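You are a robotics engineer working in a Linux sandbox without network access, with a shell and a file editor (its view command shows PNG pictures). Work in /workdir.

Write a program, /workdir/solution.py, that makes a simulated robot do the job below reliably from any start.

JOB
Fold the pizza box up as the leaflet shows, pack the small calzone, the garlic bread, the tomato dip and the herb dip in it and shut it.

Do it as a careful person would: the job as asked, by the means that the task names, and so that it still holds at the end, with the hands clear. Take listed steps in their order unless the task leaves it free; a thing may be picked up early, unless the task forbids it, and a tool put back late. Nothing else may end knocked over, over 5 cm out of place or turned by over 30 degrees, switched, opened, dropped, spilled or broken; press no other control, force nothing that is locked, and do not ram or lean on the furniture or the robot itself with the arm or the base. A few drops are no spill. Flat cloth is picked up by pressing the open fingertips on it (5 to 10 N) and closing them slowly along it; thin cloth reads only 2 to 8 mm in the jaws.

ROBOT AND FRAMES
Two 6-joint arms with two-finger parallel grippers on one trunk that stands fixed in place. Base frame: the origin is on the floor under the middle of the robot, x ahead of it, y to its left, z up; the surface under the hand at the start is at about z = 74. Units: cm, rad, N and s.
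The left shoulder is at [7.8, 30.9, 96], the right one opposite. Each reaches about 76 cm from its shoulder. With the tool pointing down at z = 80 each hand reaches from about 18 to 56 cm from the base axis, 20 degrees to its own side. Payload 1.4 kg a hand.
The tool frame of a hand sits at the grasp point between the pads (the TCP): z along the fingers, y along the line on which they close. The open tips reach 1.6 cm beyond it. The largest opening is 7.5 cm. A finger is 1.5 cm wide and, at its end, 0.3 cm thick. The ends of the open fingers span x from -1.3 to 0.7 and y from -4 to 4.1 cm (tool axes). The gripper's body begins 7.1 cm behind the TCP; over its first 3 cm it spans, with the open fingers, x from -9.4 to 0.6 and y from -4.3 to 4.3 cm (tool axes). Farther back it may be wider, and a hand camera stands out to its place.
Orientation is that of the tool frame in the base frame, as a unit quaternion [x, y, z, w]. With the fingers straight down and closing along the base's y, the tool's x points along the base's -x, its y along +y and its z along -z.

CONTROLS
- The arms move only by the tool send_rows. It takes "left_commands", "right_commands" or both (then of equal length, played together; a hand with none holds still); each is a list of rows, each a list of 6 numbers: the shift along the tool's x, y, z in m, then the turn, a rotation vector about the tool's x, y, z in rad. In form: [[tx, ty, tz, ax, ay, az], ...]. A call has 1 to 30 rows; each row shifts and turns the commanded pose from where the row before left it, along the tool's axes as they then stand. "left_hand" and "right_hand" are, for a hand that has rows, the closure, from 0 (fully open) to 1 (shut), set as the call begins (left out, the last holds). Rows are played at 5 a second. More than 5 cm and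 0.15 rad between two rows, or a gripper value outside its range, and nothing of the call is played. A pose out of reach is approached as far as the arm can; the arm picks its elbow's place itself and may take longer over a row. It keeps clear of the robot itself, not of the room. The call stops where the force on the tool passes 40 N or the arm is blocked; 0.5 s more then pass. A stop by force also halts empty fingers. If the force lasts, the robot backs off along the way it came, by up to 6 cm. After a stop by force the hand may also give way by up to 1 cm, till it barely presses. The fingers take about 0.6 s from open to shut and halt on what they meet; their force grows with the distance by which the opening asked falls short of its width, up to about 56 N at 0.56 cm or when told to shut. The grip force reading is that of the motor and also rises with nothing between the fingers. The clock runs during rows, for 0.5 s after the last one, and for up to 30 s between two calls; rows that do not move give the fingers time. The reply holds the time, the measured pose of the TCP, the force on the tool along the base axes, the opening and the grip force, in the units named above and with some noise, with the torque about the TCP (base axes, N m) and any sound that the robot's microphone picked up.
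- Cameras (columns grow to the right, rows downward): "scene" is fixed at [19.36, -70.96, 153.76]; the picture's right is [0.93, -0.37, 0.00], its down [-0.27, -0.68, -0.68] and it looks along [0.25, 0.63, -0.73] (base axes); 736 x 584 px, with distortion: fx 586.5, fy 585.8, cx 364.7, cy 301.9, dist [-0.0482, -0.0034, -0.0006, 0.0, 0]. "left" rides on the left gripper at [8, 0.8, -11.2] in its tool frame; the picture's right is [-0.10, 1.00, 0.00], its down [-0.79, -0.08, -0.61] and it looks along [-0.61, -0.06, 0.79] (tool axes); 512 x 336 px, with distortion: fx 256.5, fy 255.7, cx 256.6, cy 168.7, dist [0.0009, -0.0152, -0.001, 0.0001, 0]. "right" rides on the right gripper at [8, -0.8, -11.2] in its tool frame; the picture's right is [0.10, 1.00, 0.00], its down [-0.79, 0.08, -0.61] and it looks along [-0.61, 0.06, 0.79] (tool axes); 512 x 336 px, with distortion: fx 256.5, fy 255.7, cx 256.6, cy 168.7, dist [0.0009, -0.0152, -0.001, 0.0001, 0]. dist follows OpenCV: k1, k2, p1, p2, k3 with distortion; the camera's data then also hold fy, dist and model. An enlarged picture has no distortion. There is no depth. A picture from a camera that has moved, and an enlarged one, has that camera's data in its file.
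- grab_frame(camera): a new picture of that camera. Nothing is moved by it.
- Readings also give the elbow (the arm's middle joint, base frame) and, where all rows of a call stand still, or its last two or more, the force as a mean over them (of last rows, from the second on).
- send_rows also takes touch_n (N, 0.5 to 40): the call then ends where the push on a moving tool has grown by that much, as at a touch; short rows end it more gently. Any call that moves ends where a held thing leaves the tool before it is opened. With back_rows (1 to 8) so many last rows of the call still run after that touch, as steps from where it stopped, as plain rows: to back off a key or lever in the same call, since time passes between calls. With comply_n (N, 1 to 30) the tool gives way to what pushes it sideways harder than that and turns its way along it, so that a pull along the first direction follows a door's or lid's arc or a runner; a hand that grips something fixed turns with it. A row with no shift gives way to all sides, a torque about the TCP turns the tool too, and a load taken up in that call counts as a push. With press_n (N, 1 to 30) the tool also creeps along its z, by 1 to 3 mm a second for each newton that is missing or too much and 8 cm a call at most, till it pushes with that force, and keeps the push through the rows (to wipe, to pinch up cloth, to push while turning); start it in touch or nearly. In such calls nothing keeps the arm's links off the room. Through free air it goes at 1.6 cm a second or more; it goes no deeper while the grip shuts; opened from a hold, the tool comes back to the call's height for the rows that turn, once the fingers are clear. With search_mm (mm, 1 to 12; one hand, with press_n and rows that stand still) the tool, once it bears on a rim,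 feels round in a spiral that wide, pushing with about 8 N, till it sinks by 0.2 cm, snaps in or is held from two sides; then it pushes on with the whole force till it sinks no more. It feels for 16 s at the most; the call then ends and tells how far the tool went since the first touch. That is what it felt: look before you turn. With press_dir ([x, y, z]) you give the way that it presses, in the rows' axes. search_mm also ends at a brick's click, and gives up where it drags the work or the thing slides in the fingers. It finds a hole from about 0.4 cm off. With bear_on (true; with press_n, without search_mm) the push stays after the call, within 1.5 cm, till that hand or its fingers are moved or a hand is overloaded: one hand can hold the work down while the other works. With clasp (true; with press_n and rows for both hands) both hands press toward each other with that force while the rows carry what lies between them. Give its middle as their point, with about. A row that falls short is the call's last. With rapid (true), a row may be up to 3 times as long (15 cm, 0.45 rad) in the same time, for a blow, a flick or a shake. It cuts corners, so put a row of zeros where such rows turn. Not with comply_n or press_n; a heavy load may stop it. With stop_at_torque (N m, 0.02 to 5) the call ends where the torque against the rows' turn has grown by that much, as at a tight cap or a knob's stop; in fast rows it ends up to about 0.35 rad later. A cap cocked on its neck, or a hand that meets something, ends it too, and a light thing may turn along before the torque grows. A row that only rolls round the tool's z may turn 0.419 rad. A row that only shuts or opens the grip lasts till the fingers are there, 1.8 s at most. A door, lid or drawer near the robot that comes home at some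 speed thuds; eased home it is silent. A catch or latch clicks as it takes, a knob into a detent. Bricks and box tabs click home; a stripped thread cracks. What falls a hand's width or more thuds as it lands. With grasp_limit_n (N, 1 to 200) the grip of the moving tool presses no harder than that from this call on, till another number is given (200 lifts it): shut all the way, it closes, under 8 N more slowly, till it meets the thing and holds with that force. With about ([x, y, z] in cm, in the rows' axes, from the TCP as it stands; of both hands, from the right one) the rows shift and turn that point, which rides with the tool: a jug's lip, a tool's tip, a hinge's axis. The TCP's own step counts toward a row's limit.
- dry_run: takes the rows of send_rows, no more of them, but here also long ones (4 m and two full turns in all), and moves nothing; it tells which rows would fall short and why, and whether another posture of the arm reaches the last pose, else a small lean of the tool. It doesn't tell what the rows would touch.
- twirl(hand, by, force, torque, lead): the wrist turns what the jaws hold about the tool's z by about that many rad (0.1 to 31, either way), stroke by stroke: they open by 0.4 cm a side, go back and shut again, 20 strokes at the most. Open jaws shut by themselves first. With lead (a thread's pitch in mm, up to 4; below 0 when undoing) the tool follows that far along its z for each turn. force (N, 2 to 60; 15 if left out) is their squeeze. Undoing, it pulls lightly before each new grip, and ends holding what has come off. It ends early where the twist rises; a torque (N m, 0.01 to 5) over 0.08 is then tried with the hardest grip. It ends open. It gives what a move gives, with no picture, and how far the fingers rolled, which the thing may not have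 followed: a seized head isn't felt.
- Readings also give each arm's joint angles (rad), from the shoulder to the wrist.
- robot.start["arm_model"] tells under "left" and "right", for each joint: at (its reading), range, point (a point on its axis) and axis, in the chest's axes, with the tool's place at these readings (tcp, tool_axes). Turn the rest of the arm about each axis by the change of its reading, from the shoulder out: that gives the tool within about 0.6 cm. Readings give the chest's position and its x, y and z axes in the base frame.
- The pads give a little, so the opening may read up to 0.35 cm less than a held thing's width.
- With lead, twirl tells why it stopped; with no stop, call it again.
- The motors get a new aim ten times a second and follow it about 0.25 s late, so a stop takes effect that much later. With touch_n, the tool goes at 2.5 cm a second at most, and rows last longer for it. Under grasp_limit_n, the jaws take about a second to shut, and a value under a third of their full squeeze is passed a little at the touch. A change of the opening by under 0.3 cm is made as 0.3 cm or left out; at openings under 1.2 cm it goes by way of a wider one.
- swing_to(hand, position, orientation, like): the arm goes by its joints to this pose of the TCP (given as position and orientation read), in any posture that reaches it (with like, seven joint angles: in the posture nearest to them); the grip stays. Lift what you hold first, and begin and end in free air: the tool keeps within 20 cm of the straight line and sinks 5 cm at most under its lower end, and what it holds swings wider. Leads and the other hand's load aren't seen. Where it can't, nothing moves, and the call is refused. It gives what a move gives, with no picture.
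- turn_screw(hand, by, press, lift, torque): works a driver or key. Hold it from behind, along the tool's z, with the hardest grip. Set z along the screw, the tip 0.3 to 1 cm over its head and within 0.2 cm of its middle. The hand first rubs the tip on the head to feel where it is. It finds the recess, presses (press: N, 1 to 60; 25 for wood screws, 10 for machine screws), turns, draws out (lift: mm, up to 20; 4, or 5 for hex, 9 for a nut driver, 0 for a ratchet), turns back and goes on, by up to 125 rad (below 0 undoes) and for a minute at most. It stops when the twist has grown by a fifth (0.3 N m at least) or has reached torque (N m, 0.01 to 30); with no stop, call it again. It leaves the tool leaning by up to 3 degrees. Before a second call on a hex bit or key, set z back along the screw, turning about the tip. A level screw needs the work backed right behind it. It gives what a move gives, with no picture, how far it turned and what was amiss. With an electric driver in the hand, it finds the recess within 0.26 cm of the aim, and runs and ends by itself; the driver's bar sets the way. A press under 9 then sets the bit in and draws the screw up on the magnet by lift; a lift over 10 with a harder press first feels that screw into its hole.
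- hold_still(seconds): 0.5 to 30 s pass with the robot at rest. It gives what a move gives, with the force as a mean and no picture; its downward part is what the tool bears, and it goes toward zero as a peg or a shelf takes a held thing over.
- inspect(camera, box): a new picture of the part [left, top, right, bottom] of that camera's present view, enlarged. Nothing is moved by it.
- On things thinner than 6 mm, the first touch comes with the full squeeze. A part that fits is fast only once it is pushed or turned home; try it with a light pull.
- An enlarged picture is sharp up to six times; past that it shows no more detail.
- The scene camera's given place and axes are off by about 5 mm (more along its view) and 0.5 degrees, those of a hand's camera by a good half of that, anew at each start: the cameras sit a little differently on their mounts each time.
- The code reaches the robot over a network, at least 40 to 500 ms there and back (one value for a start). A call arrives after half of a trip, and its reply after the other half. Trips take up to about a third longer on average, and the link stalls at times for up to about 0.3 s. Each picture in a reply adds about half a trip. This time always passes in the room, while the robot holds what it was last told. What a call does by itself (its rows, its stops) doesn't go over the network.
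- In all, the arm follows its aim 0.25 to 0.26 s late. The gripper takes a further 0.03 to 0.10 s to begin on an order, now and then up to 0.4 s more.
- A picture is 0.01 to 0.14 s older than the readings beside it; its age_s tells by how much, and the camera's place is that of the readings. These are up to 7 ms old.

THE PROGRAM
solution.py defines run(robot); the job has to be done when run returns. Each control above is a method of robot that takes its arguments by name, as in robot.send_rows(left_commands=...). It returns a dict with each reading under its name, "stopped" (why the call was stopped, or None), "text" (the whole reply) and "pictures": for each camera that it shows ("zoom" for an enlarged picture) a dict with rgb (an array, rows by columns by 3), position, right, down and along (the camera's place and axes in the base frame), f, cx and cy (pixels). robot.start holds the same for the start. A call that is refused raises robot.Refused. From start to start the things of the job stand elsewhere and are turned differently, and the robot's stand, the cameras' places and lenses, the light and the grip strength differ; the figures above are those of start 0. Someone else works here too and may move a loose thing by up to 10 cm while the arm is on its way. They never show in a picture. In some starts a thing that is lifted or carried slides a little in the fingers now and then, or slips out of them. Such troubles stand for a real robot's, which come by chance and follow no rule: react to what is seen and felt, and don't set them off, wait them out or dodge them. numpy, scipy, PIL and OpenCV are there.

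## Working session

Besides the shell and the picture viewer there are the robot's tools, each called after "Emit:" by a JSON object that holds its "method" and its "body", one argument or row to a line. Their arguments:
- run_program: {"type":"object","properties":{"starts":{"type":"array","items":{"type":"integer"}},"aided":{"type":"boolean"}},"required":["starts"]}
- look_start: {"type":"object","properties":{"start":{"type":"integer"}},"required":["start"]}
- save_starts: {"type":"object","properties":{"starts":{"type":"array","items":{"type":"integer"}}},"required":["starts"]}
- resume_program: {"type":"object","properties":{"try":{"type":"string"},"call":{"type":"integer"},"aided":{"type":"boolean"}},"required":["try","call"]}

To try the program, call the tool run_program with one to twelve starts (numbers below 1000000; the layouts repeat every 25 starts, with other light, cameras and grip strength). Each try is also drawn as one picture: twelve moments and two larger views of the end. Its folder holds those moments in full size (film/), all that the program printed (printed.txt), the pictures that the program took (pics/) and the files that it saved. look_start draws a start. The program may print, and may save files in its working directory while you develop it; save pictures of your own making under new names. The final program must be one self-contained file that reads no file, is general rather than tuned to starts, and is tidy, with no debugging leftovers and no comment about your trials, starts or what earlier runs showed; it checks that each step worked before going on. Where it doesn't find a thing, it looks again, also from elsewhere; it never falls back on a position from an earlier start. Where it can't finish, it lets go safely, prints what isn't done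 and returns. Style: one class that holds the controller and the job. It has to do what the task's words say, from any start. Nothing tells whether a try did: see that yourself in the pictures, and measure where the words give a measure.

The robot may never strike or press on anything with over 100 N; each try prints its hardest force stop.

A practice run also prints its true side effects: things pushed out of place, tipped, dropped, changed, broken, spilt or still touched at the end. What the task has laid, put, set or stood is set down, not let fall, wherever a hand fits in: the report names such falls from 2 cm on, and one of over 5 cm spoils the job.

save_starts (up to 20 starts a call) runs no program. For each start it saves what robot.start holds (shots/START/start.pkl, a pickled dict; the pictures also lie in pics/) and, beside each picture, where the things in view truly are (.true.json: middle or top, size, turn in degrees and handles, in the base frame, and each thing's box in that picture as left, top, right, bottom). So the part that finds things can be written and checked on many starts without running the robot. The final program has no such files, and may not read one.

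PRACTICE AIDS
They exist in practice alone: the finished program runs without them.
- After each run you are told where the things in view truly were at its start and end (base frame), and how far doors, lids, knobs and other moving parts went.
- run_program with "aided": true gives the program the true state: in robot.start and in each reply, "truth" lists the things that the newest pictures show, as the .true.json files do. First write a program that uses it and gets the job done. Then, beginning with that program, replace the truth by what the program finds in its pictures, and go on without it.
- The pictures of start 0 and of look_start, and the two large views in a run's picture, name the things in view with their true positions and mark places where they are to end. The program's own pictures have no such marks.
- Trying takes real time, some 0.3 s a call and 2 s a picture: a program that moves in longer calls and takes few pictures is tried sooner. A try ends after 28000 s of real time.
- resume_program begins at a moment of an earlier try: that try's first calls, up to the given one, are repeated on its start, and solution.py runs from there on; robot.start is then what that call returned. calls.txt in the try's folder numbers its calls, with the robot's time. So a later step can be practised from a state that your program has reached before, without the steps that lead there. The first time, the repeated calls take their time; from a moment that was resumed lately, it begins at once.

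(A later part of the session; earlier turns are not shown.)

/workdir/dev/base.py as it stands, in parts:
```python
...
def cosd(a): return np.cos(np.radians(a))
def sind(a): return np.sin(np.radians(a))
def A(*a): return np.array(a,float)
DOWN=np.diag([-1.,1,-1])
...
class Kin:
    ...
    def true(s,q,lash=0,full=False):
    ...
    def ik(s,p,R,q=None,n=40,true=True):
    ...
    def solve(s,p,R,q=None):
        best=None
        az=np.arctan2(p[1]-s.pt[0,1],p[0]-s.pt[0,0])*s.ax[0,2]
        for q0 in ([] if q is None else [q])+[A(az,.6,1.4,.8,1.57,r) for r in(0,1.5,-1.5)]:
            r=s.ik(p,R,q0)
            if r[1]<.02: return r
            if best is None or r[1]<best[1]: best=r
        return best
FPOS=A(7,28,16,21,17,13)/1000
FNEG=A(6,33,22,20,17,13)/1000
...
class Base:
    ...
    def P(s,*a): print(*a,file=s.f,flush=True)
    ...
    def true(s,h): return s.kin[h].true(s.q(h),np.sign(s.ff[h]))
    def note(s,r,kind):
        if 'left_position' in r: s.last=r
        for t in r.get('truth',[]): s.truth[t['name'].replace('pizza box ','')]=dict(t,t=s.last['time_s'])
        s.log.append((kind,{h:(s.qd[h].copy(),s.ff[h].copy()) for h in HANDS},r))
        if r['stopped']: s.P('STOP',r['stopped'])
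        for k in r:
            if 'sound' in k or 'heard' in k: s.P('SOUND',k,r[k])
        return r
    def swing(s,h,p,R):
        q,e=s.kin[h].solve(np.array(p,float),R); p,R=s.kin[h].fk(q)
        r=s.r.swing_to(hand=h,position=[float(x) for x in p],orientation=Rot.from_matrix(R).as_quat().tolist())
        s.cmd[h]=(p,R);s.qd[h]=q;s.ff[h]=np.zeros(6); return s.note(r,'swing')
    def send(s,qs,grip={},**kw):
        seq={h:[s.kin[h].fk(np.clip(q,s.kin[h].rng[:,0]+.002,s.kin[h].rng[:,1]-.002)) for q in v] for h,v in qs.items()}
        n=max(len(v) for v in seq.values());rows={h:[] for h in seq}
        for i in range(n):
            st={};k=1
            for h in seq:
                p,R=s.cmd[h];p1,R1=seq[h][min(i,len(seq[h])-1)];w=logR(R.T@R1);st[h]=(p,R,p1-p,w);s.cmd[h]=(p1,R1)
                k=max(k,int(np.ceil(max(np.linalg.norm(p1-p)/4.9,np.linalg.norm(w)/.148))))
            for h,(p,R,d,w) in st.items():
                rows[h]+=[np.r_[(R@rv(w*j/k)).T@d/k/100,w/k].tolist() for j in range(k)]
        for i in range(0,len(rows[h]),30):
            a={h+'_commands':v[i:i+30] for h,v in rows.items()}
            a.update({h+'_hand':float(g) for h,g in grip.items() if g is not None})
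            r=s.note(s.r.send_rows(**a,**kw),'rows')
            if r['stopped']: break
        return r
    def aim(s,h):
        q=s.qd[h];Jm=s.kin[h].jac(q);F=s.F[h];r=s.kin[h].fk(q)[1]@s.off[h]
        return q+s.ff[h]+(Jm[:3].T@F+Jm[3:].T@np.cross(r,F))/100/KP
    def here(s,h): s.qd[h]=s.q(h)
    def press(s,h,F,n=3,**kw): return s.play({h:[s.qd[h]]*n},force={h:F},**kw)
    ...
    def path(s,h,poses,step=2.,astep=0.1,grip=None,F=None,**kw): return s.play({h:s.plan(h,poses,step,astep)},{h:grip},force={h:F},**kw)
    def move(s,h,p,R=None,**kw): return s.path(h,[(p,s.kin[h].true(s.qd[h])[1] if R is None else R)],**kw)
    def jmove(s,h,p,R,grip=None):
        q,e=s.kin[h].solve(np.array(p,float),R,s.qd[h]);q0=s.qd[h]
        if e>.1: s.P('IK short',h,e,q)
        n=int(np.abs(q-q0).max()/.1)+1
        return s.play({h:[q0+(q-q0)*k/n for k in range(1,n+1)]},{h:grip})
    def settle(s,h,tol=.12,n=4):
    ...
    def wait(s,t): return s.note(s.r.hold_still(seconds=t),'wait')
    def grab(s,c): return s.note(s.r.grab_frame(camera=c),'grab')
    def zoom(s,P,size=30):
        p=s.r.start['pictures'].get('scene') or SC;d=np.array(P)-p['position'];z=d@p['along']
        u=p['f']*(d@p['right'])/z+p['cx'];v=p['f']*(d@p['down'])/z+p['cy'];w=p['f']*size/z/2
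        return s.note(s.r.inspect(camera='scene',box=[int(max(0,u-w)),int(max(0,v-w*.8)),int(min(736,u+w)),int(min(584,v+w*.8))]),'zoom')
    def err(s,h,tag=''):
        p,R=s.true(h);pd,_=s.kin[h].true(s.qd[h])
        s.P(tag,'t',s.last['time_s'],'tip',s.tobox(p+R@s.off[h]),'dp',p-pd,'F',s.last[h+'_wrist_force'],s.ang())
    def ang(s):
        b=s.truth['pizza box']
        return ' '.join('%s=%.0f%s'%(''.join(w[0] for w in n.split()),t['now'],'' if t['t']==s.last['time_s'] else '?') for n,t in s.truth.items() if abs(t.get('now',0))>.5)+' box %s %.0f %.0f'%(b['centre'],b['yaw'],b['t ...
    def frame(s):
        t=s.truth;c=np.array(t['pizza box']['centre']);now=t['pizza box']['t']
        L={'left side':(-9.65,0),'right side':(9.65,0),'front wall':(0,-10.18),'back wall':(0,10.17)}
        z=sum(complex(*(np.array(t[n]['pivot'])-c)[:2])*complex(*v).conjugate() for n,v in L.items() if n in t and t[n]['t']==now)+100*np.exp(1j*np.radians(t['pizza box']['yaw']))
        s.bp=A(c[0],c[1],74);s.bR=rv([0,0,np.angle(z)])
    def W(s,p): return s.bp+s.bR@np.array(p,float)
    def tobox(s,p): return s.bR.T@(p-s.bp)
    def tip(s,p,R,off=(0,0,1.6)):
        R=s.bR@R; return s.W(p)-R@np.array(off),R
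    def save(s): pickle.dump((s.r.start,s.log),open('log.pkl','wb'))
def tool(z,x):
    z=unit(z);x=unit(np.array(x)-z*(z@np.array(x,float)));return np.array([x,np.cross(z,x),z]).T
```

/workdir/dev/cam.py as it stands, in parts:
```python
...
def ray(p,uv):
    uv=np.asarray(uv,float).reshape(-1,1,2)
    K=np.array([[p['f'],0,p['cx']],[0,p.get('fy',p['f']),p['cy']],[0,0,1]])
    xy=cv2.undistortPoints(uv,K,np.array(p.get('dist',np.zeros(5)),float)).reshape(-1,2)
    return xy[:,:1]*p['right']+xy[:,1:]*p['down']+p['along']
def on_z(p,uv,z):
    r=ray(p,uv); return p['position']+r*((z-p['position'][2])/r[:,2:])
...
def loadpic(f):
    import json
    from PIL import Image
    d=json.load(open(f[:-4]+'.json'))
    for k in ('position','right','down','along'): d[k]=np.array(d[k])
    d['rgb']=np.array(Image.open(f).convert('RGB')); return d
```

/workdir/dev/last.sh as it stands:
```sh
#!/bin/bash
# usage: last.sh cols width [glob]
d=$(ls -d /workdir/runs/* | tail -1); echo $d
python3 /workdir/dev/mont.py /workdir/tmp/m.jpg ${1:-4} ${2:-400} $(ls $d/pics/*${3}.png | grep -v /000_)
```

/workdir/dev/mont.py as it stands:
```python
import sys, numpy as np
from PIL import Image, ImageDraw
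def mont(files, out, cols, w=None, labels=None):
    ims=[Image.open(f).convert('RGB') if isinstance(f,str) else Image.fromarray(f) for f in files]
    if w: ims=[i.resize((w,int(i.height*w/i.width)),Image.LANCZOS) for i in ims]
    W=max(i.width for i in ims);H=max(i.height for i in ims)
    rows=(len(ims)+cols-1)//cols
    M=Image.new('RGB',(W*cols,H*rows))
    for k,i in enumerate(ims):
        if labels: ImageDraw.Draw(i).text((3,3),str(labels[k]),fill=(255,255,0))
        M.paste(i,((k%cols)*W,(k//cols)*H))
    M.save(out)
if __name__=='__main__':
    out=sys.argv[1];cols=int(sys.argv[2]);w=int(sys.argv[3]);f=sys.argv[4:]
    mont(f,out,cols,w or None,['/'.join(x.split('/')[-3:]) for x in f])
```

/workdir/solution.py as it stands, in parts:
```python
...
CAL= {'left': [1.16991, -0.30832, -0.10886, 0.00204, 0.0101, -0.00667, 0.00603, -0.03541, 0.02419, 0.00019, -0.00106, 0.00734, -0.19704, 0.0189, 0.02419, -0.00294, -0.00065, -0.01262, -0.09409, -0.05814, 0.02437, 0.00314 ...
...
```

```bash
cd /workdir; python3 - <<'E'
import sys; sys.path.insert(0,'dev')
from cam import *
S=loadpic('shots/0/pics/000_scene.png')
print(on_z(S,[[338,583],[245,310]],74))
E
cat > dev/e2.py <<'E'
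def run(robot):
    b=Base(robot,CAL); b.frame()
    b.swing('left',[32,30,92],DOWN); b.swing('right',[30,-30,92],DOWN)
    b.note(robot.inspect(camera='right',box=[300,120,380,172]),'zoom')
    RL=tool([0,-.2,-1],[0,1,0])
    b.jmove('left',*b.tip([0,10,6],RL),grip=0)
    b.move('left',*b.tip([0,10,1.5],RL));b.move('left',*b.tip([0,10,0.3],RL),step=.5); b.err('left','down')
    b.press('left',[0,0,-4]);b.grab('scene')
    b.move('left',*b.tip([-8,10,0.3],RL),step=.7); b.err('left','drag')
    b.here('left');b.press('left',[0,0,-10]);b.frame()
    h='right'
    off=b.off[h]=A(0,0,1.6)
    R=tool([sind(40),0,-cosd(40)],[0,-1,0])
    b.jmove(h,*b.tip([-16.,-4,6],R,off),grip=1)
    b.move(h,*b.tip([-16.,-4,-1.],R,off)); b.settle(h)
    b.move(h,*b.tip([-13.4,-4,-1.],R,off),step=.5); b.err(h,'under')
    def at(a,r=3.6): return A(-9.65-r*cosd(a)-.4*sind(a),-4,r*sind(a)-.4*cosd(a)+.15)
    def Ra(a): t=max(35,0); return tool([sind(t),0,-cosd(t)],[0,-1,0])
    a0=0
    for a in (10,20,30,10,0,30,60,40,20,60,90,70,40,90,120,100,60,120,150,130,80):
        b.path(h,[b.tip(at(x),Ra(x),off) for x in np.linspace(a0,a,int(abs(a-a0)/10)+2)[1:]],step=.4); b.err(h,'a%d'%a)
        if a in(150,) : b.zoom(b.W([-10,-2,2]),35)
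        if a0-a>25: b.wait(10);b.err(h,'wait')
        a0=a
    b.wait(30);b.err(h,'wait')
    b.zoom(b.W([-10,-2,2]),35)
    b.save()
E
cat dev/base.py dev/cal_0.py dev/e2.py > solution.py
```

```text
[[ 25.16457295 -47.32463557  74.        ]
 [ 25.80344804   3.68102407  74.        ]]
```

Emit:
{"method": "run_program", "body": {
  "starts": [0],
  "aided": true
}}

```text
start 0: the program ran to its end; ended at 131 s after 44 calls; force stops 0; side effects: pz box back is still touched; picture: runs/009_start0/film.png
truly, at the start (base frame, cm): pizza box middle [47.5, -14.2, 74.1], turned -1.0 degrees; small calzone middle [54.0, 33.8, 76.5], turned 142.0 degrees; pizza box inside top [47.5, -14.0, 74.3], turned -1.0 degrees; garlic bread middle [43.7, 42.0, 76.2], turned 142.0 degrees; tomato dip middle [33.7, -41.8, 75.5], turned -107.0 degrees; herb dip middle [56.1, -43.2, 75.5], turned 125.0 degrees; serving board middle [49.4, 37.6, 74.5], turned 52.0 degrees; pizza box left side middle [35.4, -13.9, 74.1], turned to 0.0 degrees (shut 90.0, open 0.0); pizza box left front ear middle [35.1, -26.7, 74.1], turned to -0.0 degrees (shut 90.0, open 0.0); pizza box left back ear middle [35.7, -1.3, 74.1], turned to 0.0 degrees (shut 90.0, open 0.0); pizza box lid flap middle [48.4, 22.2, 74.1], turned to 0.0 degrees (shut 90.0, open 0.0); pizza box front wall middle [47.2, -26.8, 74.1], turned to -0.0 degrees (shut 90.0, open 0.0); pizza box back wall middle [47.8, -1.6, 74.1], turned to -0.0 degrees (shut 90.0, open 0.0); pizza box wall top middle [47.1, -29.6, 74.1], turned to -0.0 degrees (shut 90.0, open 0.0); pizza box inner wall middle [47.1, -32.4, 74.1], turned to 0.0 degrees (shut 90.0, open 0.0); pizza box left lid wing middle [37.0,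 11.1, 74.1], turned to 0.0 degrees (shut 90.0, open 0.0)
truly, at the end (base frame, cm): pizza box middle [43.3, -13.7, 74.1], turned 0.0 degrees; small calzone middle [54.0, 33.8, 76.5], turned 142.0 degrees; pizza box inside top [43.3, -13.5, 74.3], turned 0.0 degrees; garlic bread middle [43.7, 42.0, 76.2], turned 142.0 degrees; tomato dip middle [33.7, -41.8, 75.5], turned -107.0 degrees; herb dip middle [56.1, -43.2, 75.5], turned 125.0 degrees; pizza box back wall middle [43.4, -1.1, 74.1], turned to 0.0 degrees (shut 90.0, open 0.0); pizza box left back ear middle [31.3, -1.1, 74.2], turned to 0.0 degrees (shut 90.0, open 0.0); pizza box left side middle [31.2, -13.6, 74.2], turned to 0.0 degrees (shut 90.0, open 0.0); pizza box right back ear middle [55.5, -1.2, 74.2], turned to 0.0 degrees (shut 90.0, open 0.0); pizza box lid middle [43.4, 11.0, 74.1], turned to 0.0 degrees (shut 90.0, open 0.0); pizza box left lid wing middle [32.3, 11.4, 74.2], turned to 0.0 degrees (shut 90.0, open 0.0); pizza box right side middle [55.4, -13.8, 74.2], turned to 0.0 degrees (shut 90.0, open 0.0); pizza box right lid wing middle [54.6, 11.3, 74.2], turned to 0.0 degrees (shut 90.0, open 0.0); pizza box front wall middle [43.3, -26.3, 74.2], turned to -0.0 degrees (shut 90.0, open 0.0); pizza box left front ear middle [31.2, -26.4, 74.2], turned to -0.0 degrees (shut 90.0, open 0.0)
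truly, parts that move: pizza box left side turns from 90 (shut) to 0 (open) degrees: 0 at the start, 0 to 0 on the way, 0 at the end; pizza box left front ear turns from 90 (shut) to 0 (open) degrees: -0 at the start, -0 to -0 on the way, -0 at the end; pizza box left back ear turns from 90 (shut) to 0 (open) degrees: 0 at the start, 0 to 0 on the way, 0 at the end; pizza box lid flap turns from 90 (shut) to 0 (open) degrees: 0 at the start, 0 to 0 on the way, 0 at the end; pizza box front wall turns from 90 (shut) to 0 (open) degrees: -0 at the start, -0 to -0 on the way, -0 at the end; pizza box back wall turns from 90 (shut) to 0 (open) degrees: -0 at the start, -0 to -0 on the way, 0 at the end; pizza box wall top turns from 90 (shut) to 0 (open) degrees: -0 at the start, -0 to -0 on the way, -0 at the end; pizza box inner wall turns from 90 (shut) to 0 (open) degrees: 0 at the start, 0 to 0 on the way, 0 at the end
```

```bash
cd /workdir; dev/last.sh 4 420; cat $(ls -d runs/* | tail -1)/log.txt
```

```text
/workdir/runs/009_start0
IK short left 0.14264166134009207 [ 0.72  1.37  0.24  1.33  1.42 -0.89]
down t 9.7 tip [-0.16  9.93  0.5 ] dp [-0.15 -0.08  0.2 ] F [1.8, -1.0, 6.7]  box [47.5, -14.2, 74.1] -1 0
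drag t 14.3 tip [-6.81 10.13  0.55] dp [1.14 0.1  0.25] F [4.6, -1.3, 3.8]  box [43.4, -13.7, 74.1] 0 0
under t 25.1 tip [-11.04   5.56  16.53] dp [ 2.26  9.35 17.4 ] F [1.0, -0.3, -0.3]  box [43.4, -13.7, 74.1] 0 0
a10 t 26.0 tip [-11.28   5.11  16.24] dp [ 1.79  8.93 15.66] F [0.6, -0.7, -1.2]  box [43.4, -13.7, 74.1] 0 0
a20 t 27.0 tip [-11.32   5.04  16.2 ] dp [ 1.67  8.87 15.01] F [0.6, 0.1, -2.1]  box [43.4, -13.7, 74.1] 0 0
a30 t 27.9 tip [-11.32   5.04  16.2 ] dp [ 1.47  8.87 14.41] F [0.1, 0.2, -1.8]  box [43.4, -13.7, 74.1] 0 0
a10 t 29.8 tip [-12.15   4.01  15.17] dp [ 0.93  7.88 14.61] F [0.2, -1.1, 1.2]  box [43.4, -13.7, 74.1] 0 0
a0 t 30.9 tip [-12.03   4.21  14.45] dp [ 1.04  8.09 14.52] F [-0.2, 0.2, 1.7]  box [43.4, -13.7, 74.1] 0 0
a30 t 33.2 tip [-11.46   4.93  16.48] dp [ 1.31  8.78 14.67] F [-0.4, 1.6, -1.1]  box [43.4, -13.7, 74.1] 0 0
a60 t 35.5 tip [-11.45   4.86  16.53] dp [ 0.15  8.72 13.25] F [-1.1, 0.1, -1.6]  box [43.4, -13.7, 74.1] 0 0
a40 t 37.4 tip [-12.38   4.09  15.35] dp [ 0.1   7.96 13.01] F [0.5, 0.0, 0.9]  box [43.4, -13.7, 74.1] 0 0
a20 t 39.2 tip [-12.85   4.05  14.06] dp [ 0.13  7.94 12.88] F [1.0, 0.1, 1.4]  box [43.4, -13.7, 74.1] 0 0
a60 t 41.9 tip [-11.37   4.82  16.61] dp [ 0.23  8.68 13.34] F [0.2, 0.3, -1.4]  box [43.4, -13.7, 74.1] 0 0
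a90 t 43.4 tip [-11.37   4.8   16.69] dp [-1.53  8.66 12.73] F [-0.4, 0.3, -1.3]  box [43.4, -13.7, 74.1] 0 0
a70 t 45.2 tip [-12.23   5.13  17.6 ] dp [-1.21  8.94 13.96] F [0.5, 1.5, -0.1]  box [43.4, -13.7, 74.1] 0 0
a40 t 47.5 tip [-13.64   4.88  15.84] dp [-1.2   8.72 13.46] F [0.2, 0.3, 0.9]  box [43.4, -13.7, 74.1] 0 0
wait t 58.2 tip [-13.64   4.88  15.84] dp [-1.21  8.72 13.45] F [0.2, -0.2, 1.4]  box [43.3, -13.7, 74.1] 0 0
a90 t 61.3 tip [-11.75   4.99  17.76] dp [-1.93  8.8  13.77] F [-1.3, -2.1, 0.0]  box [43.3, -13.7, 74.1] 0 0
a120 t 62.6 tip [-11.44   4.85  17.82] dp [-3.47  8.68 14.11] F [-0.8, -0.7, 0.0]  box [43.3, -13.7, 74.1] 0 0
a100 t 64.4 tip [-13.37   4.48  17.6 ] dp [-4.15  8.33 13.63] F [1.6, 1.8, -0.6]  box [43.3, -13.7, 74.1] 0 0
a60 t 67.3 tip [-15.45   4.38  16.54] dp [-3.87  8.24 13.26] F [0.2, 0.0, 0.4]  box [43.3, -13.7, 74.1] 0 0
wait t 78.0 tip [-15.48   4.48  16.54] dp [-3.89  8.33 13.26] F [-0.1, -1.2, 0.6]  box [43.3, -13.7, 74.1] 0 0
a120 t 81.7 tip [-11.71   4.35  17.62] dp [-3.73  8.21 13.94] F [-0.8, -1.4, 0.4]  box [43.3, -13.7, 74.1] 0 0
a150 t 84.0 tip [-10.83   4.57  17.45] dp [-4.33  8.42 14.92] F [-1.3, -1.0, 0.6]  box [43.3, -13.7, 74.1] 0 0
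a130 t 86.1 tip [-12.46   4.21  17.7 ] dp [-5.03  8.07 14.33] F [1.1, 0.7, -1.0]  box [43.3, -13.7, 74.1] 0 0
a80 t 89.2 tip [-15.13   4.56  18.24] dp [-4.69  8.41 14.39] F [0.2, 1.7, -0.1]  box [43.3, -13.7, 74.1] 0 0
wait t 99.9 tip [-15.11   4.54  18.26] dp [-4.67  8.39 14.41] F [0.6, 1.9, 0.1]  box [43.3, -13.7, 74.1] 0 0
wait t 130.5 tip [-15.11   4.54  18.26] dp [-4.67  8.39 14.41] F [0.4, 1.6, 0.5]  box [43.3, -13.7, 74.1] 0 0
```

View /workdir/tmp/m.jpg

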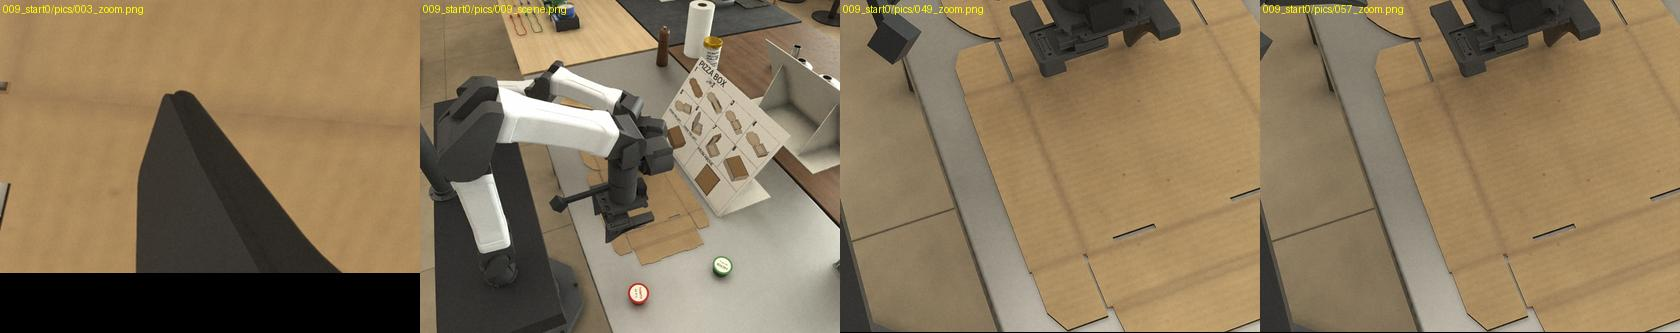

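```bash
cd /workdir; cat > dev/keys.py <<'E'
import sys,pickle,glob
d=sys.argv[1] if len(sys.argv)>1 else sorted(glob.glob('/workdir/runs/*'))[-1]
st,log=pickle.load(open(d+'/log.pkl','rb'));n=0
for i,(k,c,r) in enumerate(log):
    ex={a:b for a,b in r.items() if a not in st and 'allow a turn' not in a and 'mean force' not in a}
    if ex: print(i,k,r.get('time_s'),ex);n+=1
    if n>12: break
E
python3 dev/keys.py; python3 - <<'E'
import sys; sys.path.insert(0,'dev')
from cam import *
# platform corners by triangulation
def tri(obs):
    A=np.zeros((3,3));b=np.zeros(3)
    for s,uv in obs:
        S=loadpic(f'shots/{s}/pics/000_scene.png');r=ray(S,[np.array(uv)*736/620])[0];r/=np.linalg.norm(r)
        M=np.eye(3)-np.outer(r,r);A+=M;b+=M@S['position']
    return np.linalg.solve(A,b).round(1)
print(tri([(1,(221,400)),(2,(239,405)),(6,(223,398)),(7,(211,362))]))
print(tri([(1,(223,412)),(2,(241,425)),(6,(226,414)),(7,(213,377))]))
E
```

```text
3 zoom None {'6.37 times; it has an f, cx and cy of its own': ''}
8 grab None {'taken': ''}
12 rows 20.1 {'right hand out of reach, approached as far as the arm can': "row 2 (row 2: the arm would meet the robot's body; short by 1.7 cm and 0.017 rad)"}
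13 rows 21.0 {'right hand out of reach, approached as far as the arm can': "row 1 (row 1: the arm would meet the robot's body; short by 2.6 cm and 0.017 rad)"}
14 rows 21.9 {'right hand out of reach, approached as far as the arm can': "row 1 (row 1: the arm would meet the robot's body; short by 4.7 cm and 0.017 rad)"}
15 rows 22.8 {'right hand out of reach, approached as far as the arm can': "row 1 (row 1: the arm would meet the robot's body; short by 2.6 cm and 0.0 rad)"}
16 rows 23.6 {'right hand out of reach, approached as far as the arm can': "row 1 (row 1: the arm would meet the robot's body; short by 3.7 cm and 0.105 rad)"}
17 rows 25.1 {'right hand out of reach, approached as far as the arm can': 'row 4 (row 4: the arm would meet the other arm; short by 1.3 cm and 0.017 rad)'}
18 rows 26.0 {'right hand out of reach, approached as far as the arm can': 'row 1 (row 1: the arm would meet the other arm; short by 1.5 cm and 0.017 rad)'}
19 rows 27.0 {'right hand out of reach, approached as far as the arm can': 'row 2 (row 2: the arm would meet the other arm; short by 0.4 cm and 0.0 rad)'}
20 rows 27.9 {'right hand out of reach, approached as far as the arm can': 'row 1 (row 1: the arm would meet the other arm; short by 0.4 cm and 0.0 rad)'}
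28 rows 43.4 {'right hand out of reach, approached as far as the arm can': 'row 4 (row 4: the arm would meet the other arm; short by 0.3 cm and 0.0 rad)'}
33 rows 62.6 {'right hand out of reach, approached as far as the arm can': 'row 3 (row 3: the arm would meet the other arm; short by 0.6 cm and 0.017 rad)'}
[ 16.7 -45.4  88. ]
[ 16.6 -46.   84.2]
```

```bash
cd /workdir
python3 - <<'E'
s=open('dev/base.py').read()
s=s.replace("if 'sound' in k or 'heard' in k: s.P('SOUND',k,r[k])","if k not in s.r.start and not any(w in k for w in('allow a turn','mean force','taken','times')): s.P('!!',k,r[k])")
s=s.replace("'%s=%.0f%s'","'%s=%.1f%s'").replace("+' box %s %.0f %.0f'%(b['centre'],b['yaw'],b['tilt'])","+s.boxs()")
s=s.replace("    def frame(s):","""    def boxs(s):
        b=s.truth['pizza box'];t=' box %s %.0f %.0f'%(b['centre'],b['yaw'],b['tilt'])
        if t==getattr(s,'_bs',''): return ''
        s._bs=t;return t
    def frame(s):""")
s=s.replace("s.P(tag,'t',s.last['time_s'],'tip',","s.P(tag,")
open('dev/base.py','w').write(s)
E
cat > dev/e2.py <<'E'
def run(robot):
    b=Base(robot,CAL); b.frame()
    b.swing('left',[32,30,92],DOWN); b.swing('right',[30,-30,92],DOWN)
    RL=tool([.2,-.5,-1],[-1,0,0])
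    b.jmove('left',*b.tip([-4,6,6],RL),grip=1)
    b.move('left',*b.tip([-4,6,1.5],RL));b.move('left',*b.tip([-4,6,0.2],RL),step=.5)
    b.here('left')
    b.press('left',[0,0,-8])
    h='right'
    for name,E,d,tilt,Fx in (('inner wall',A(-2,-20.4,0),A(0,1,0),15,2),('left front ear',A(-11.6,-15.77,0),A(0,1,0),15,1),('left side',A(-14.5,2,0),A(1,0,0),15,1.5),('left side',A(-14.5,2,0),A(1,0,0),15,4)):
        b.frame();U=A(0,0,1);b.P(name)
        R=tool(d*sind(tilt)-U*cosd(tilt),[0,-1,0] if d[0] else [-1,0,0])
        off=b.off[h]=A(0,-3.75*np.sign(R[:,1]@d),1.6)
        b.jmove(h,*b.tip(E-.5*d+6*U,R,off),grip=0)
        b.move(h,*b.tip(E-.5*d+U,R,off)); b.settle(h)
        b.move(h,*b.tip(E-.5*d+.15*U,R,off),step=.4); b.err(h,'down')
        b.move(h,*b.tip(E+.1*d+.12*U,R,off),step=.15,F=Fx*d,band=.02); b.err(h,'push')
        b.grab(h)
        for k in range(2,16):
            b.move(h,*b.tip(E+.1*d+(k*.12+.1)*U,R,off),step=.06,band=.02); b.err(h,'k%d'%k)
            if k==3: b.note(robot.inspect(camera='right',box=[300,100,380,152] if off[1]>0 else [150,100,230,152]),'zoom')
            p,Rt=b.true(h)
            if (b.tobox(p+Rt@off)-E)@d>1.0: break
        b.zoom(b.W(E),14)
        b.move(h,*b.tip(E-2*d+2*U,R,off),F=[0,0,0],step=.5);b.move(h,*b.tip(E-2*d+7*U,R,off)); b.err(h,'back')
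    b.save()
E
cat dev/base.py dev/cal_0.py dev/e2.py > solution.py
```

```text
(no output)
```

Emit:
{"method": "run_program", "body": {
  "starts": [0],
  "aided": true
}}

```text
start 0: the program ran to its end; ended at 124 s after 99 calls; force stops 0; side effects: pz box is still touched; picture: runs/010_start0/film.png
truly, at the start (base frame, cm): pizza box middle [47.5, -14.2, 74.1], turned -1.0 degrees; small calzone middle [54.0, 33.8, 76.5], turned 142.0 degrees; pizza box inside top [47.5, -14.0, 74.3], turned -1.0 degrees; garlic bread middle [43.7, 42.0, 76.2], turned 142.0 degrees; tomato dip middle [33.7, -41.8, 75.5], turned -107.0 degrees; herb dip middle [56.1, -43.2, 75.5], turned 125.0 degrees; serving board middle [49.4, 37.6, 74.5], turned 52.0 degrees; pizza box left side middle [35.4, -13.9, 74.1], turned to 0.0 degrees (shut 90.0, open 0.0); pizza box left front ear middle [35.1, -26.7, 74.1], turned to -0.0 degrees (shut 90.0, open 0.0); pizza box left back ear middle [35.7, -1.3, 74.1], turned to 0.0 degrees (shut 90.0, open 0.0); pizza box lid flap middle [48.4, 22.2, 74.1], turned to 0.0 degrees (shut 90.0, open 0.0); pizza box front wall middle [47.2, -26.8, 74.1], turned to -0.0 degrees (shut 90.0, open 0.0); pizza box back wall middle [47.8, -1.6, 74.1], turned to -0.0 degrees (shut 90.0, open 0.0); pizza box wall top middle [47.1, -29.6, 74.1], turned to -0.0 degrees (shut 90.0, open 0.0); pizza box inner wall middle [47.1, -32.4, 74.1], turned to 0.0 degrees (shut 90.0, open 0.0); pizza box left lid wing middle [37.0, 11.1, 74.1], turned to 0.0 degrees (shut 90.0, open 0.0)
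truly, at the end (base frame, cm): pizza box middle [47.5, -14.2, 74.1], turned -1.0 degrees; small calzone middle [54.0, 33.8, 76.5], turned 142.0 degrees; pizza box inside top [47.5, -14.1, 74.3], turned -1.0 degrees; garlic bread middle [43.7, 42.0, 76.2], turned 142.0 degrees; tomato dip middle [33.7, -41.8, 75.5], turned -107.0 degrees; herb dip middle [56.1, -43.2, 75.5], turned 125.0 degrees; pizza box back wall middle [47.8, -1.6, 74.1], turned to 0.0 degrees (shut 90.0, open 0.0); pizza box left back ear middle [35.7, -1.4, 74.1], turned to 0.0 degrees (shut 90.0, open 0.0); pizza box left side middle [35.4, -13.9, 74.1], turned to 0.0 degrees (shut 90.0, open 0.0); pizza box right back ear middle [59.9, -1.9, 74.1], turned to 0.0 degrees (shut 90.0, open 0.0); pizza box right side middle [59.6, -14.5, 74.2], turned to 0.0 degrees (shut 90.0, open 0.0); pizza box lid middle [48.1, 10.5, 74.1], turned to -0.0 degrees (shut 90.0, open 0.0); pizza box left lid wing middle [36.9, 11.1, 74.1], turned to 0.0 degrees (shut 90.0, open 0.0); pizza box front wall middle [47.2, -26.9, 74.2], turned to 0.5 degrees (shut 90.0, open 0.0); pizza box left front ear middle [35.1, -26.7, 74.2], turned to 0.7 degrees (shut 90.0, open 0.0); pizza box wall top middle [47.1, -29.6, 74.2], turned to 1.3 degrees (shut 90.0, open 0.0)
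truly, parts that move: pizza box left side turns from 90 (shut) to 0 (open) degrees: 0 at the start, 0 to 0 on the way, 0 at the end; pizza box left front ear turns from 90 (shut) to 0 (open) degrees: -0 at the start, -0 to 4.8 on the way, 0.7 at the end; pizza box left back ear turns from 90 (shut) to 0 (open) degrees: 0 at the start, 0 to 0 on the way, 0 at the end; pizza box lid flap turns from 90 (shut) to 0 (open) degrees: 0 at the start, 0 to 0 on the way, 0 at the end; pizza box front wall turns from 90 (shut) to 0 (open) degrees: -0 at the start, -0 to 3.8 on the way, 0.5 at the end; pizza box back wall turns from 90 (shut) to 0 (open) degrees: -0 at the start, -0 to -0 on the way, 0 at the end; pizza box wall top turns from 90 (shut) to 0 (open) degrees: -0 at the start, -0 to 1.6 on the way, 1.3 at the end; pizza box inner wall turns from 90 (shut) to 0 (open) degrees: 0 at the start, 0 to 1.2 on the way, 1.2 at the end
```

```bash
cd /workdir; dev/last.sh 4 380 zoom; cat $(ls -d runs/* | tail -1)/log.txt
```

```text
/workdir/runs/010_start0
inner wall
down [ -2.15 -20.85   0.14] dp [-0.15  0.05 -0.01] F [-0.8, 0.1, 1.2]  box [47.5, -14.2, 74.1] -1 0
push [ -2.12 -20.16   0.08] dp [-0.11  0.11  0.  ] F [0.8, -3.1, 1.9] 
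k2 [ -2.2  -20.19   0.09] dp [-0.18  0.08 -0.2 ] F [1.6, -3.2, 2.1] 
k3 [ -2.21 -20.15   0.06] dp [-0.2   0.12 -0.36] F [2.6, -3.3, 3.4] 
k4 [ -2.25 -20.14   0.06] dp [-0.23  0.13 -0.47] F [2.6, -3.2, 0.2] 
k5 [ -2.3  -20.14   0.07] dp [-0.27  0.13 -0.58] F [1.6, -2.8, -1.0] 
k6 [ -2.26 -20.14   0.15] dp [-0.23  0.13 -0.63] F [1.2, -2.7, -0.6] 
k7 [ -2.21 -20.15   0.23] dp [-0.19  0.12 -0.67] F [1.3, -2.6, -2.1] fw=0.6
k8 [ -2.27 -20.12   0.65] dp [-0.24  0.15 -0.37] F [2.3, -2.9, -2.3] fw=2.5 wt=0.8
k9 [ -2.19 -20.13   0.68] dp [-0.17  0.14 -0.46] F [1.0, -1.4, -1.7] fw=2.5 wt=0.8
k10 [ -2.22 -20.13   0.67] dp [-0.19  0.14 -0.59] F [1.1, -2.7, -1.4] fw=2.5 wt=0.8
k11 [ -2.23 -20.13   0.76] dp [-0.2   0.14 -0.62] F [0.5, -1.7, -1.7] fw=2.6 wt=0.9 iw=0.6
k12 [ -2.25 -20.12   0.81] dp [-0.22  0.14 -0.69] F [0.2, -1.5, -2.3] fw=2.8 wt=1.0 iw=0.7
k13 [ -2.23 -20.11   1.1 ] dp [-0.21  0.16 -0.52] F [1.3, -1.6, -2.0] fw=3.8 wt=1.6 iw=1.2
k14 [ -2.56 -19.43   1.24] dp [-0.5   0.78 -0.42] F [0.1, -0.3, -1.1] wt=1.3 iw=1.2
k15 [ -2.65 -19.42   1.26] dp [-0.57  0.8  -0.53] F [1.2, 0.2, -2.3] wt=1.3 iw=1.2
back [ -1.61 -22.35   7.01] dp [0.34 0.04 0.01] F [1.2, -0.1, -1.8] wt=1.3 iw=1.2
left front ear
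down [-12.04 -16.29   0.13] dp [-0.41 -0.01 -0.02] F [1.6, -1.2, 4.0] wt=1.3 iw=1.2
push [-12.05 -16.17   0.13] dp [-0.42 -0.48 -0.01] F [0.5, -3.7, 6.5] wt=1.3 iw=1.2
k2 [-12.09 -16.16   0.14] dp [-0.45 -0.47 -0.22] F [-0.5, -3.3, 5.0] wt=1.3 iw=1.2
k3 [-12.19 -16.16   0.06] dp [-0.53 -0.47 -0.42] F [0.3, -4.4, 4.0] wt=1.3 iw=1.2
k4 [-12.22 -16.16   0.13] dp [-0.57 -0.47 -0.47] F [1.1, -2.9, 2.5] wt=1.3 iw=1.2
k5 [-12.29 -15.63   0.16] dp [-0.64  0.03 -0.52] F [1.3, -1.3, -1.5] wt=1.3 iw=1.2
k6 [-12.32 -15.62   0.54] dp [-0.67  0.04 -0.26] F [0.8, -1.1, -1.3] lfe=3.8 wt=1.3 iw=1.2
k7 [-12.27 -15.61   0.65] dp [-0.62  0.05 -0.27] F [0.5, -1.7, -0.8] lfe=4.4 wt=1.3 iw=1.2
k8 [-12.3  -15.61   0.69] dp [-0.64  0.05 -0.35] F [0.5, -1.5, -1.5] lfe=4.8 wt=1.3 iw=1.2
k9 [-12.4  -15.38   0.92] dp [-0.73  0.26 -0.21] F [0.4, 0.9, -1.3] lfe=0.7 wt=1.3 iw=1.2
k10 [-12.3  -15.32   1.08] dp [-0.64  0.31 -0.16] F [-0.1, 1.0, -0.6] lfe=0.7 wt=1.3 iw=1.2
k11 [-12.38 -15.32   1.09] dp [-0.71  0.31 -0.27] F [-0.2, -1.0, -1.6] lfe=0.7 wt=1.3 iw=1.2
k12 [-12.34 -15.32   1.19] dp [-0.67  0.31 -0.29] F [-0.2, -0.6, -1.2] lfe=0.7 wt=1.3 iw=1.2
k13 [-12.29 -15.32   1.33] dp [-0.63  0.31 -0.27] F [0.0, 0.7, -1.3] lfe=0.7 wt=1.3 iw=1.2
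k14 [-12.18 -15.32   1.5 ] dp [-0.51  0.31 -0.22] F [0.2, 0.9, -1.3] lfe=0.7 wt=1.3 iw=1.2
k15 [-12.02 -15.32   1.72] dp [-0.37  0.31 -0.12] F [0.3, 0.0, -1.4] lfe=0.7 wt=1.3 iw=1.2
back [-11.15 -17.63   6.96] dp [0.38 0.09 0.01] F [-0.6, 0.2, -1.2] lfe=0.7 wt=1.3 iw=1.2
left side
!! right hand out of reach, approached as far as the arm can row 18 (row 18: the arm would meet the other arm; short by 0.9 cm and 0.052 rad)
!! right hand out of reach, approached as far as the arm can row 1 (row 1: the arm would meet the other arm; short by 3.4 cm and 0.052 rad)
!! right hand out of reach, approached as far as the arm can row 1 (row 1: the arm would meet the other arm; short by 4.2 cm and 0.052 rad)
!! right hand out of reach, approached as far as the arm can row 1 (row 1: the arm would meet the other arm; short by 3.9 cm and 0.052 rad)
!! right hand out of reach, approached as far as the arm can row 1 (row 1: the arm would meet the other arm; short by 3.8 cm and 0.052 rad)
!! right hand out of reach, approached as far as the arm can row 1 (row 1: the arm would meet the other arm; short by 3.8 cm and 0.052 rad)
down [-8.7   0.84 20.49] dp [ 6.15 -2.15 20.32] F [-1.5, 0.0, -0.9] lfe=0.7 wt=1.3 iw=1.2?
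push [-6.54  1.33 21.35] dp [ 7.61 -1.8  21.3 ] F [-3.0, -1.4, -2.2] lfe=0.7 wt=1.3 iw=1.2?
k2 [-6.26  1.33 22.05] dp [ 7.86 -1.83 21.8 ] F [-1.6, -1.5, -1.1] lfe=0.7 wt=1.3 iw=1.2?
back [-8.59  1.05 29.99] dp [ 7.58 -2.22 23.09] F [-2.8, -0.8, -1.5] lfe=0.7 wt=1.3 iw=1.2?
left side
!! right hand out of reach, approached as far as the arm can row 3 (row 3: the arm would meet the other arm; short by 4.2 cm and 0.087 rad)
!! right hand out of reach, approached as far as the arm can row 3 (row 3: the arm would meet the robot's body; short by 2.9 cm and 0.14 rad)
down [-22.71  -7.1   37.25] dp [ -9.24 -10.67  37.71] F [1.6, 0.0, 1.3] lfe=0.7 wt=1.3 iw=1.2?
push [-20.36  -7.59  39.11] dp [ -7.77 -11.34  39.67] F [-1.2, 0.2, -1.5] lfe=0.7 wt=1.3 iw=1.2?
k2 [-20.17  -7.52  40.13] dp [ -7.66 -11.31  40.49] F [-1.0, 0.4, -1.0] lfe=0.7 wt=1.3 iw=1.2?
k3 [-20.05  -7.49  40.62] dp [ -7.57 -11.3   40.87] F [-0.3, 0.8, -1.5] lfe=0.7 wt=1.3 iw=1.2?
k4 [-20.15  -7.64  40.94] dp [ -7.7  -11.45  41.07] F [-0.4, 0.3, -2.5] lfe=0.7 wt=1.3 iw=1.2?
k5 [-20.18  -7.73  41.71] dp [ -7.78 -11.58  41.72] F [-1.1, 0.5, -1.8] lfe=0.7 wt=1.3 iw=1.2?
k6 [-20.27  -7.84  42.06] dp [ -7.9  -11.7   41.95] F [0.5, 0.2, -2.2] lfe=0.7 wt=1.3 iw=1.2?
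k7 [-20.28  -7.87  42.29] dp [ -7.92 -11.74  42.06] F [-1.1, 0.8, -1.6] lfe=0.7 wt=1.3 iw=1.2?
k8 [-20.29  -7.97  42.45] dp [ -7.94 -11.85  42.1 ] F [-0.4, 0.8, -2.0] lfe=0.7 wt=1.3 iw=1.2?
k9 [-20.42  -8.    42.5 ] dp [ -8.07 -11.87  42.03] F [-0.7, 0.9, -2.0] lfe=0.7 wt=1.3 iw=1.2?
k10 [-20.44  -8.12  42.6 ] dp [ -8.1  -12.    42.01] F [-0.7, 1.0, -2.0] lfe=0.7 wt=1.3 iw=1.2?
k11 [-20.48  -8.15  42.72] dp [ -8.14 -12.02  42.01] F [-0.2, 0.8, -2.5] lfe=0.7 wt=1.3 iw=1.2?
k12 [-20.66  -8.19  42.81] dp [ -8.31 -12.06  41.98] F [0.3, -0.1, -1.4] lfe=0.7 wt=1.3 iw=1.2?
k13 [-20.69  -8.31  42.95] dp [ -8.35 -12.18  42.01] F [-0.2, -0.5, -1.3] lfe=0.7 wt=1.3 iw=1.2?
k14 [-20.74  -8.29  42.98] dp [ -8.4  -12.15  41.92] F [-0.9, 0.1, -1.2] lfe=0.7 wt=1.3 iw=1.2?
k15 [-20.75  -8.35  43.12] dp [ -8.41 -12.22  41.93] F [-0.3, 0.7, -1.4] lfe=0.7 wt=1.3 iw=1.2?
!! right hand out of reach, approached as far as the arm can row 3 (row 3: joint 4 at its end (1 is at the shoulder); short by 1.0 cm and 0.0 rad)
back [-26.74  -9.03  43.9 ] dp [-11.97 -12.75  37.49] F [-0.8, 0.5, -2.1] lfe=0.7 wt=1.3 iw=1.2?
```

View /workdir/tmp/m.jpg

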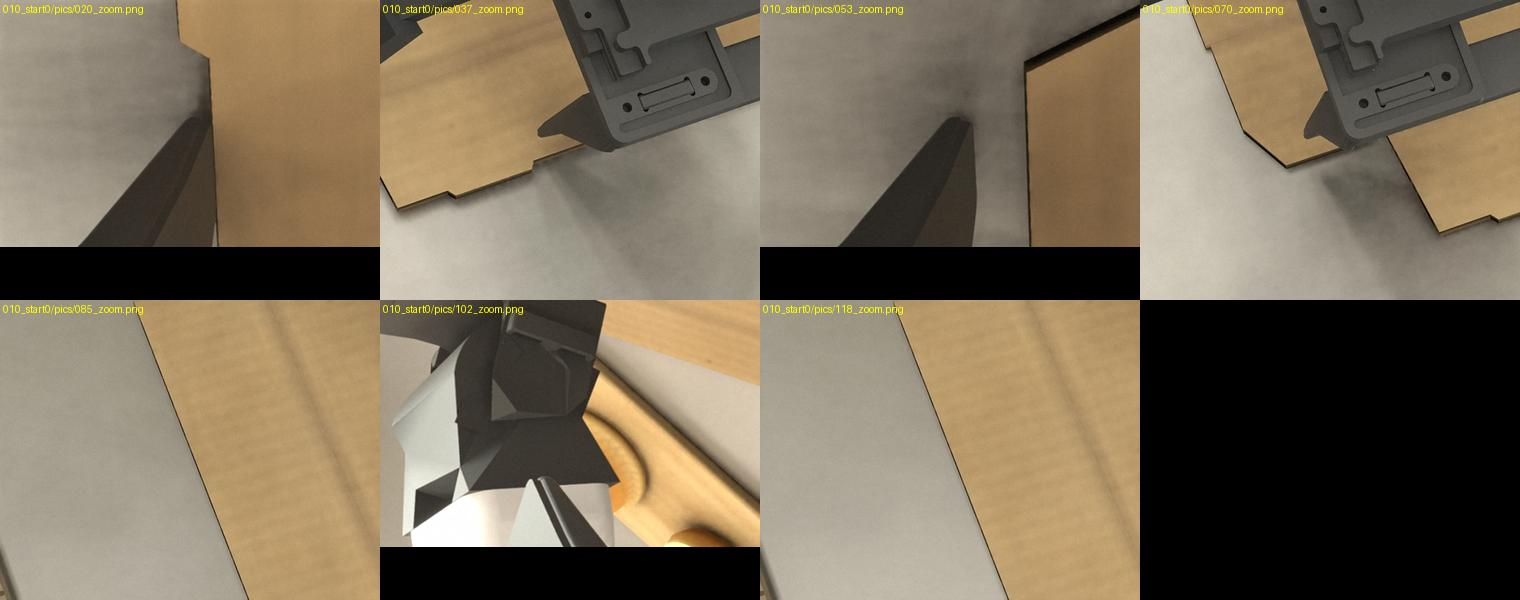

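```bash
cd /workdir; python3 - <<'E'
s=open('dev/base.py').read()
s=s.replace("""            a.update({h+'_hand'""","""            if sum(np.abs(np.array(v)*[100,100,100,20,20,20]).sum() for v in a.values())>12:
                d=s.r.dry_run(**a)
                if 'fall short' in d['text']: raise Short(d['text'])
            a.update({h+'_hand'""")
s=s.replace("            if r['stopped']: break\n        return r\n    def aim","            if r['stopped'] or 'out of reach' in r['text']: raise Short('stopped')\n        return r\n    def aim")
s=s.replace("KP=A(","class Short(Exception): pass\ndef run(robot):\n    b=Base(robot,CAL)\n    try: main(b)\n    except Short as e: b.P('SHORT',e);b.grab('scene')\n    finally: b.save()\nKP=A(")
s=s.replace("'dp',p-pd,","")
open('dev/base.py','w').write(s)
E
cat > dev/e2.py <<'E'
U=A(0,0,1)
def main(b):
    b.frame()
    b.swing('left',[32,30,92],DOWN); b.swing('right',[30,-30,92],DOWN)
    RL=tool([.2,-.5,-1],[0,1,0])
    b.jmove('left',*b.tip([0,7,6],RL),grip=1)
    b.move('left',*b.tip([0,7,1.5],RL));b.move('left',*b.tip([0,7,0.2],RL),step=.5)
    b.here('left')
    b.press('left',[0,0,-12])
    h='right';name='left side';E=A(-14.5,-5,0);d=A(1,0,0);r=4.7;H=E+d*4.85+.13*U
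    for tilt,Fx,n,amax in ((8,3,4,40),(8,5,4,40),(8,5,2,40),(15,4,3,40),(4,4,3,40)):
        b.frame();b.P(tilt,Fx,n)
        R=tool(d*sind(tilt)-U*cosd(tilt),[0,-1,0] if d[0] else [-1,0,0])
        off=b.off[h]=A(0,-3.9*np.sign(R[:,1]@d),1.6)
        b.jmove(h,*b.tip(E-.5*d+6*U,R,off),grip=0)
        b.move(h,*b.tip(E-.5*d+U,R,off)); b.settle(h)
        b.move(h,*b.tip(E-.5*d+.1*U,R,off),step=.4); b.err(h,'down')
        b.move(h,*b.tip(E+.1*d+.05*U,R,off),step=.15,F=Fx*d,band=.02); b.err(h,'push')
        qs=[];K=b.kin[h];out=[]
        for a in np.linspace(0,amax,n+1)[1:]:
            u=-d*cosd(a)+U*sind(a)
            q=K.ik(*b.tip(H+r*u,R,off),b.qd[h])[0]
            b.ff[h]=np.clip(b.ff[h]+(q-b.qd[h])*(FPOS+FNEG)/.004,-FNEG,FPOS);b.qd[h]=q;b.F[h]=b.bR@(-u*Fx);out.append(b.aim(h))
        b.send({h:out});b.err(h,'lift')
        b.move(h,*b.tip(E-1*d+4*U,R,off),F=[0,0,0],step=.5);b.err(h,'back')
        if b.truth[name]['now']>8: break
    else: return
    b.wait(5);b.err(h,'wait')
    b.zoom(b.W(E),24)
    R=tool(d*sind(30)-U*cosd(30),[0,-1,0]);off=b.off[h]=A(0,0,1.6)
    b.move(h,*b.tip(E-2*d+5*U,R,off),grip=1)
    b.move(h,*b.tip(E-1*d+.6*U,R,off));b.settle(h)
    def at(a,r=3.4): return H+r*(-d*cosd(a)+U*sind(a))-.4*(d*sind(a)+U*cosd(a))
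    a0=18
    for a in (40,60,20,90,40,120,70,150,100):
        b.path(h,[b.tip(at(x),R,off) for x in np.linspace(a0,a,int(abs(a-a0)/10)+2)],step=.6); b.err(h,'a%d'%a)
        if a in(150,) : b.zoom(b.W([-10,-2,2]),35)
        if a0-a>25: b.wait(10);b.err(h,'wait')
        a0=a
    b.wait(30);b.err(h,'wait')
    b.zoom(b.W([-10,-2,2]),35)
E
cat dev/base.py dev/cal_0.py dev/e2.py > solution.py
```

```text
(no output)
```

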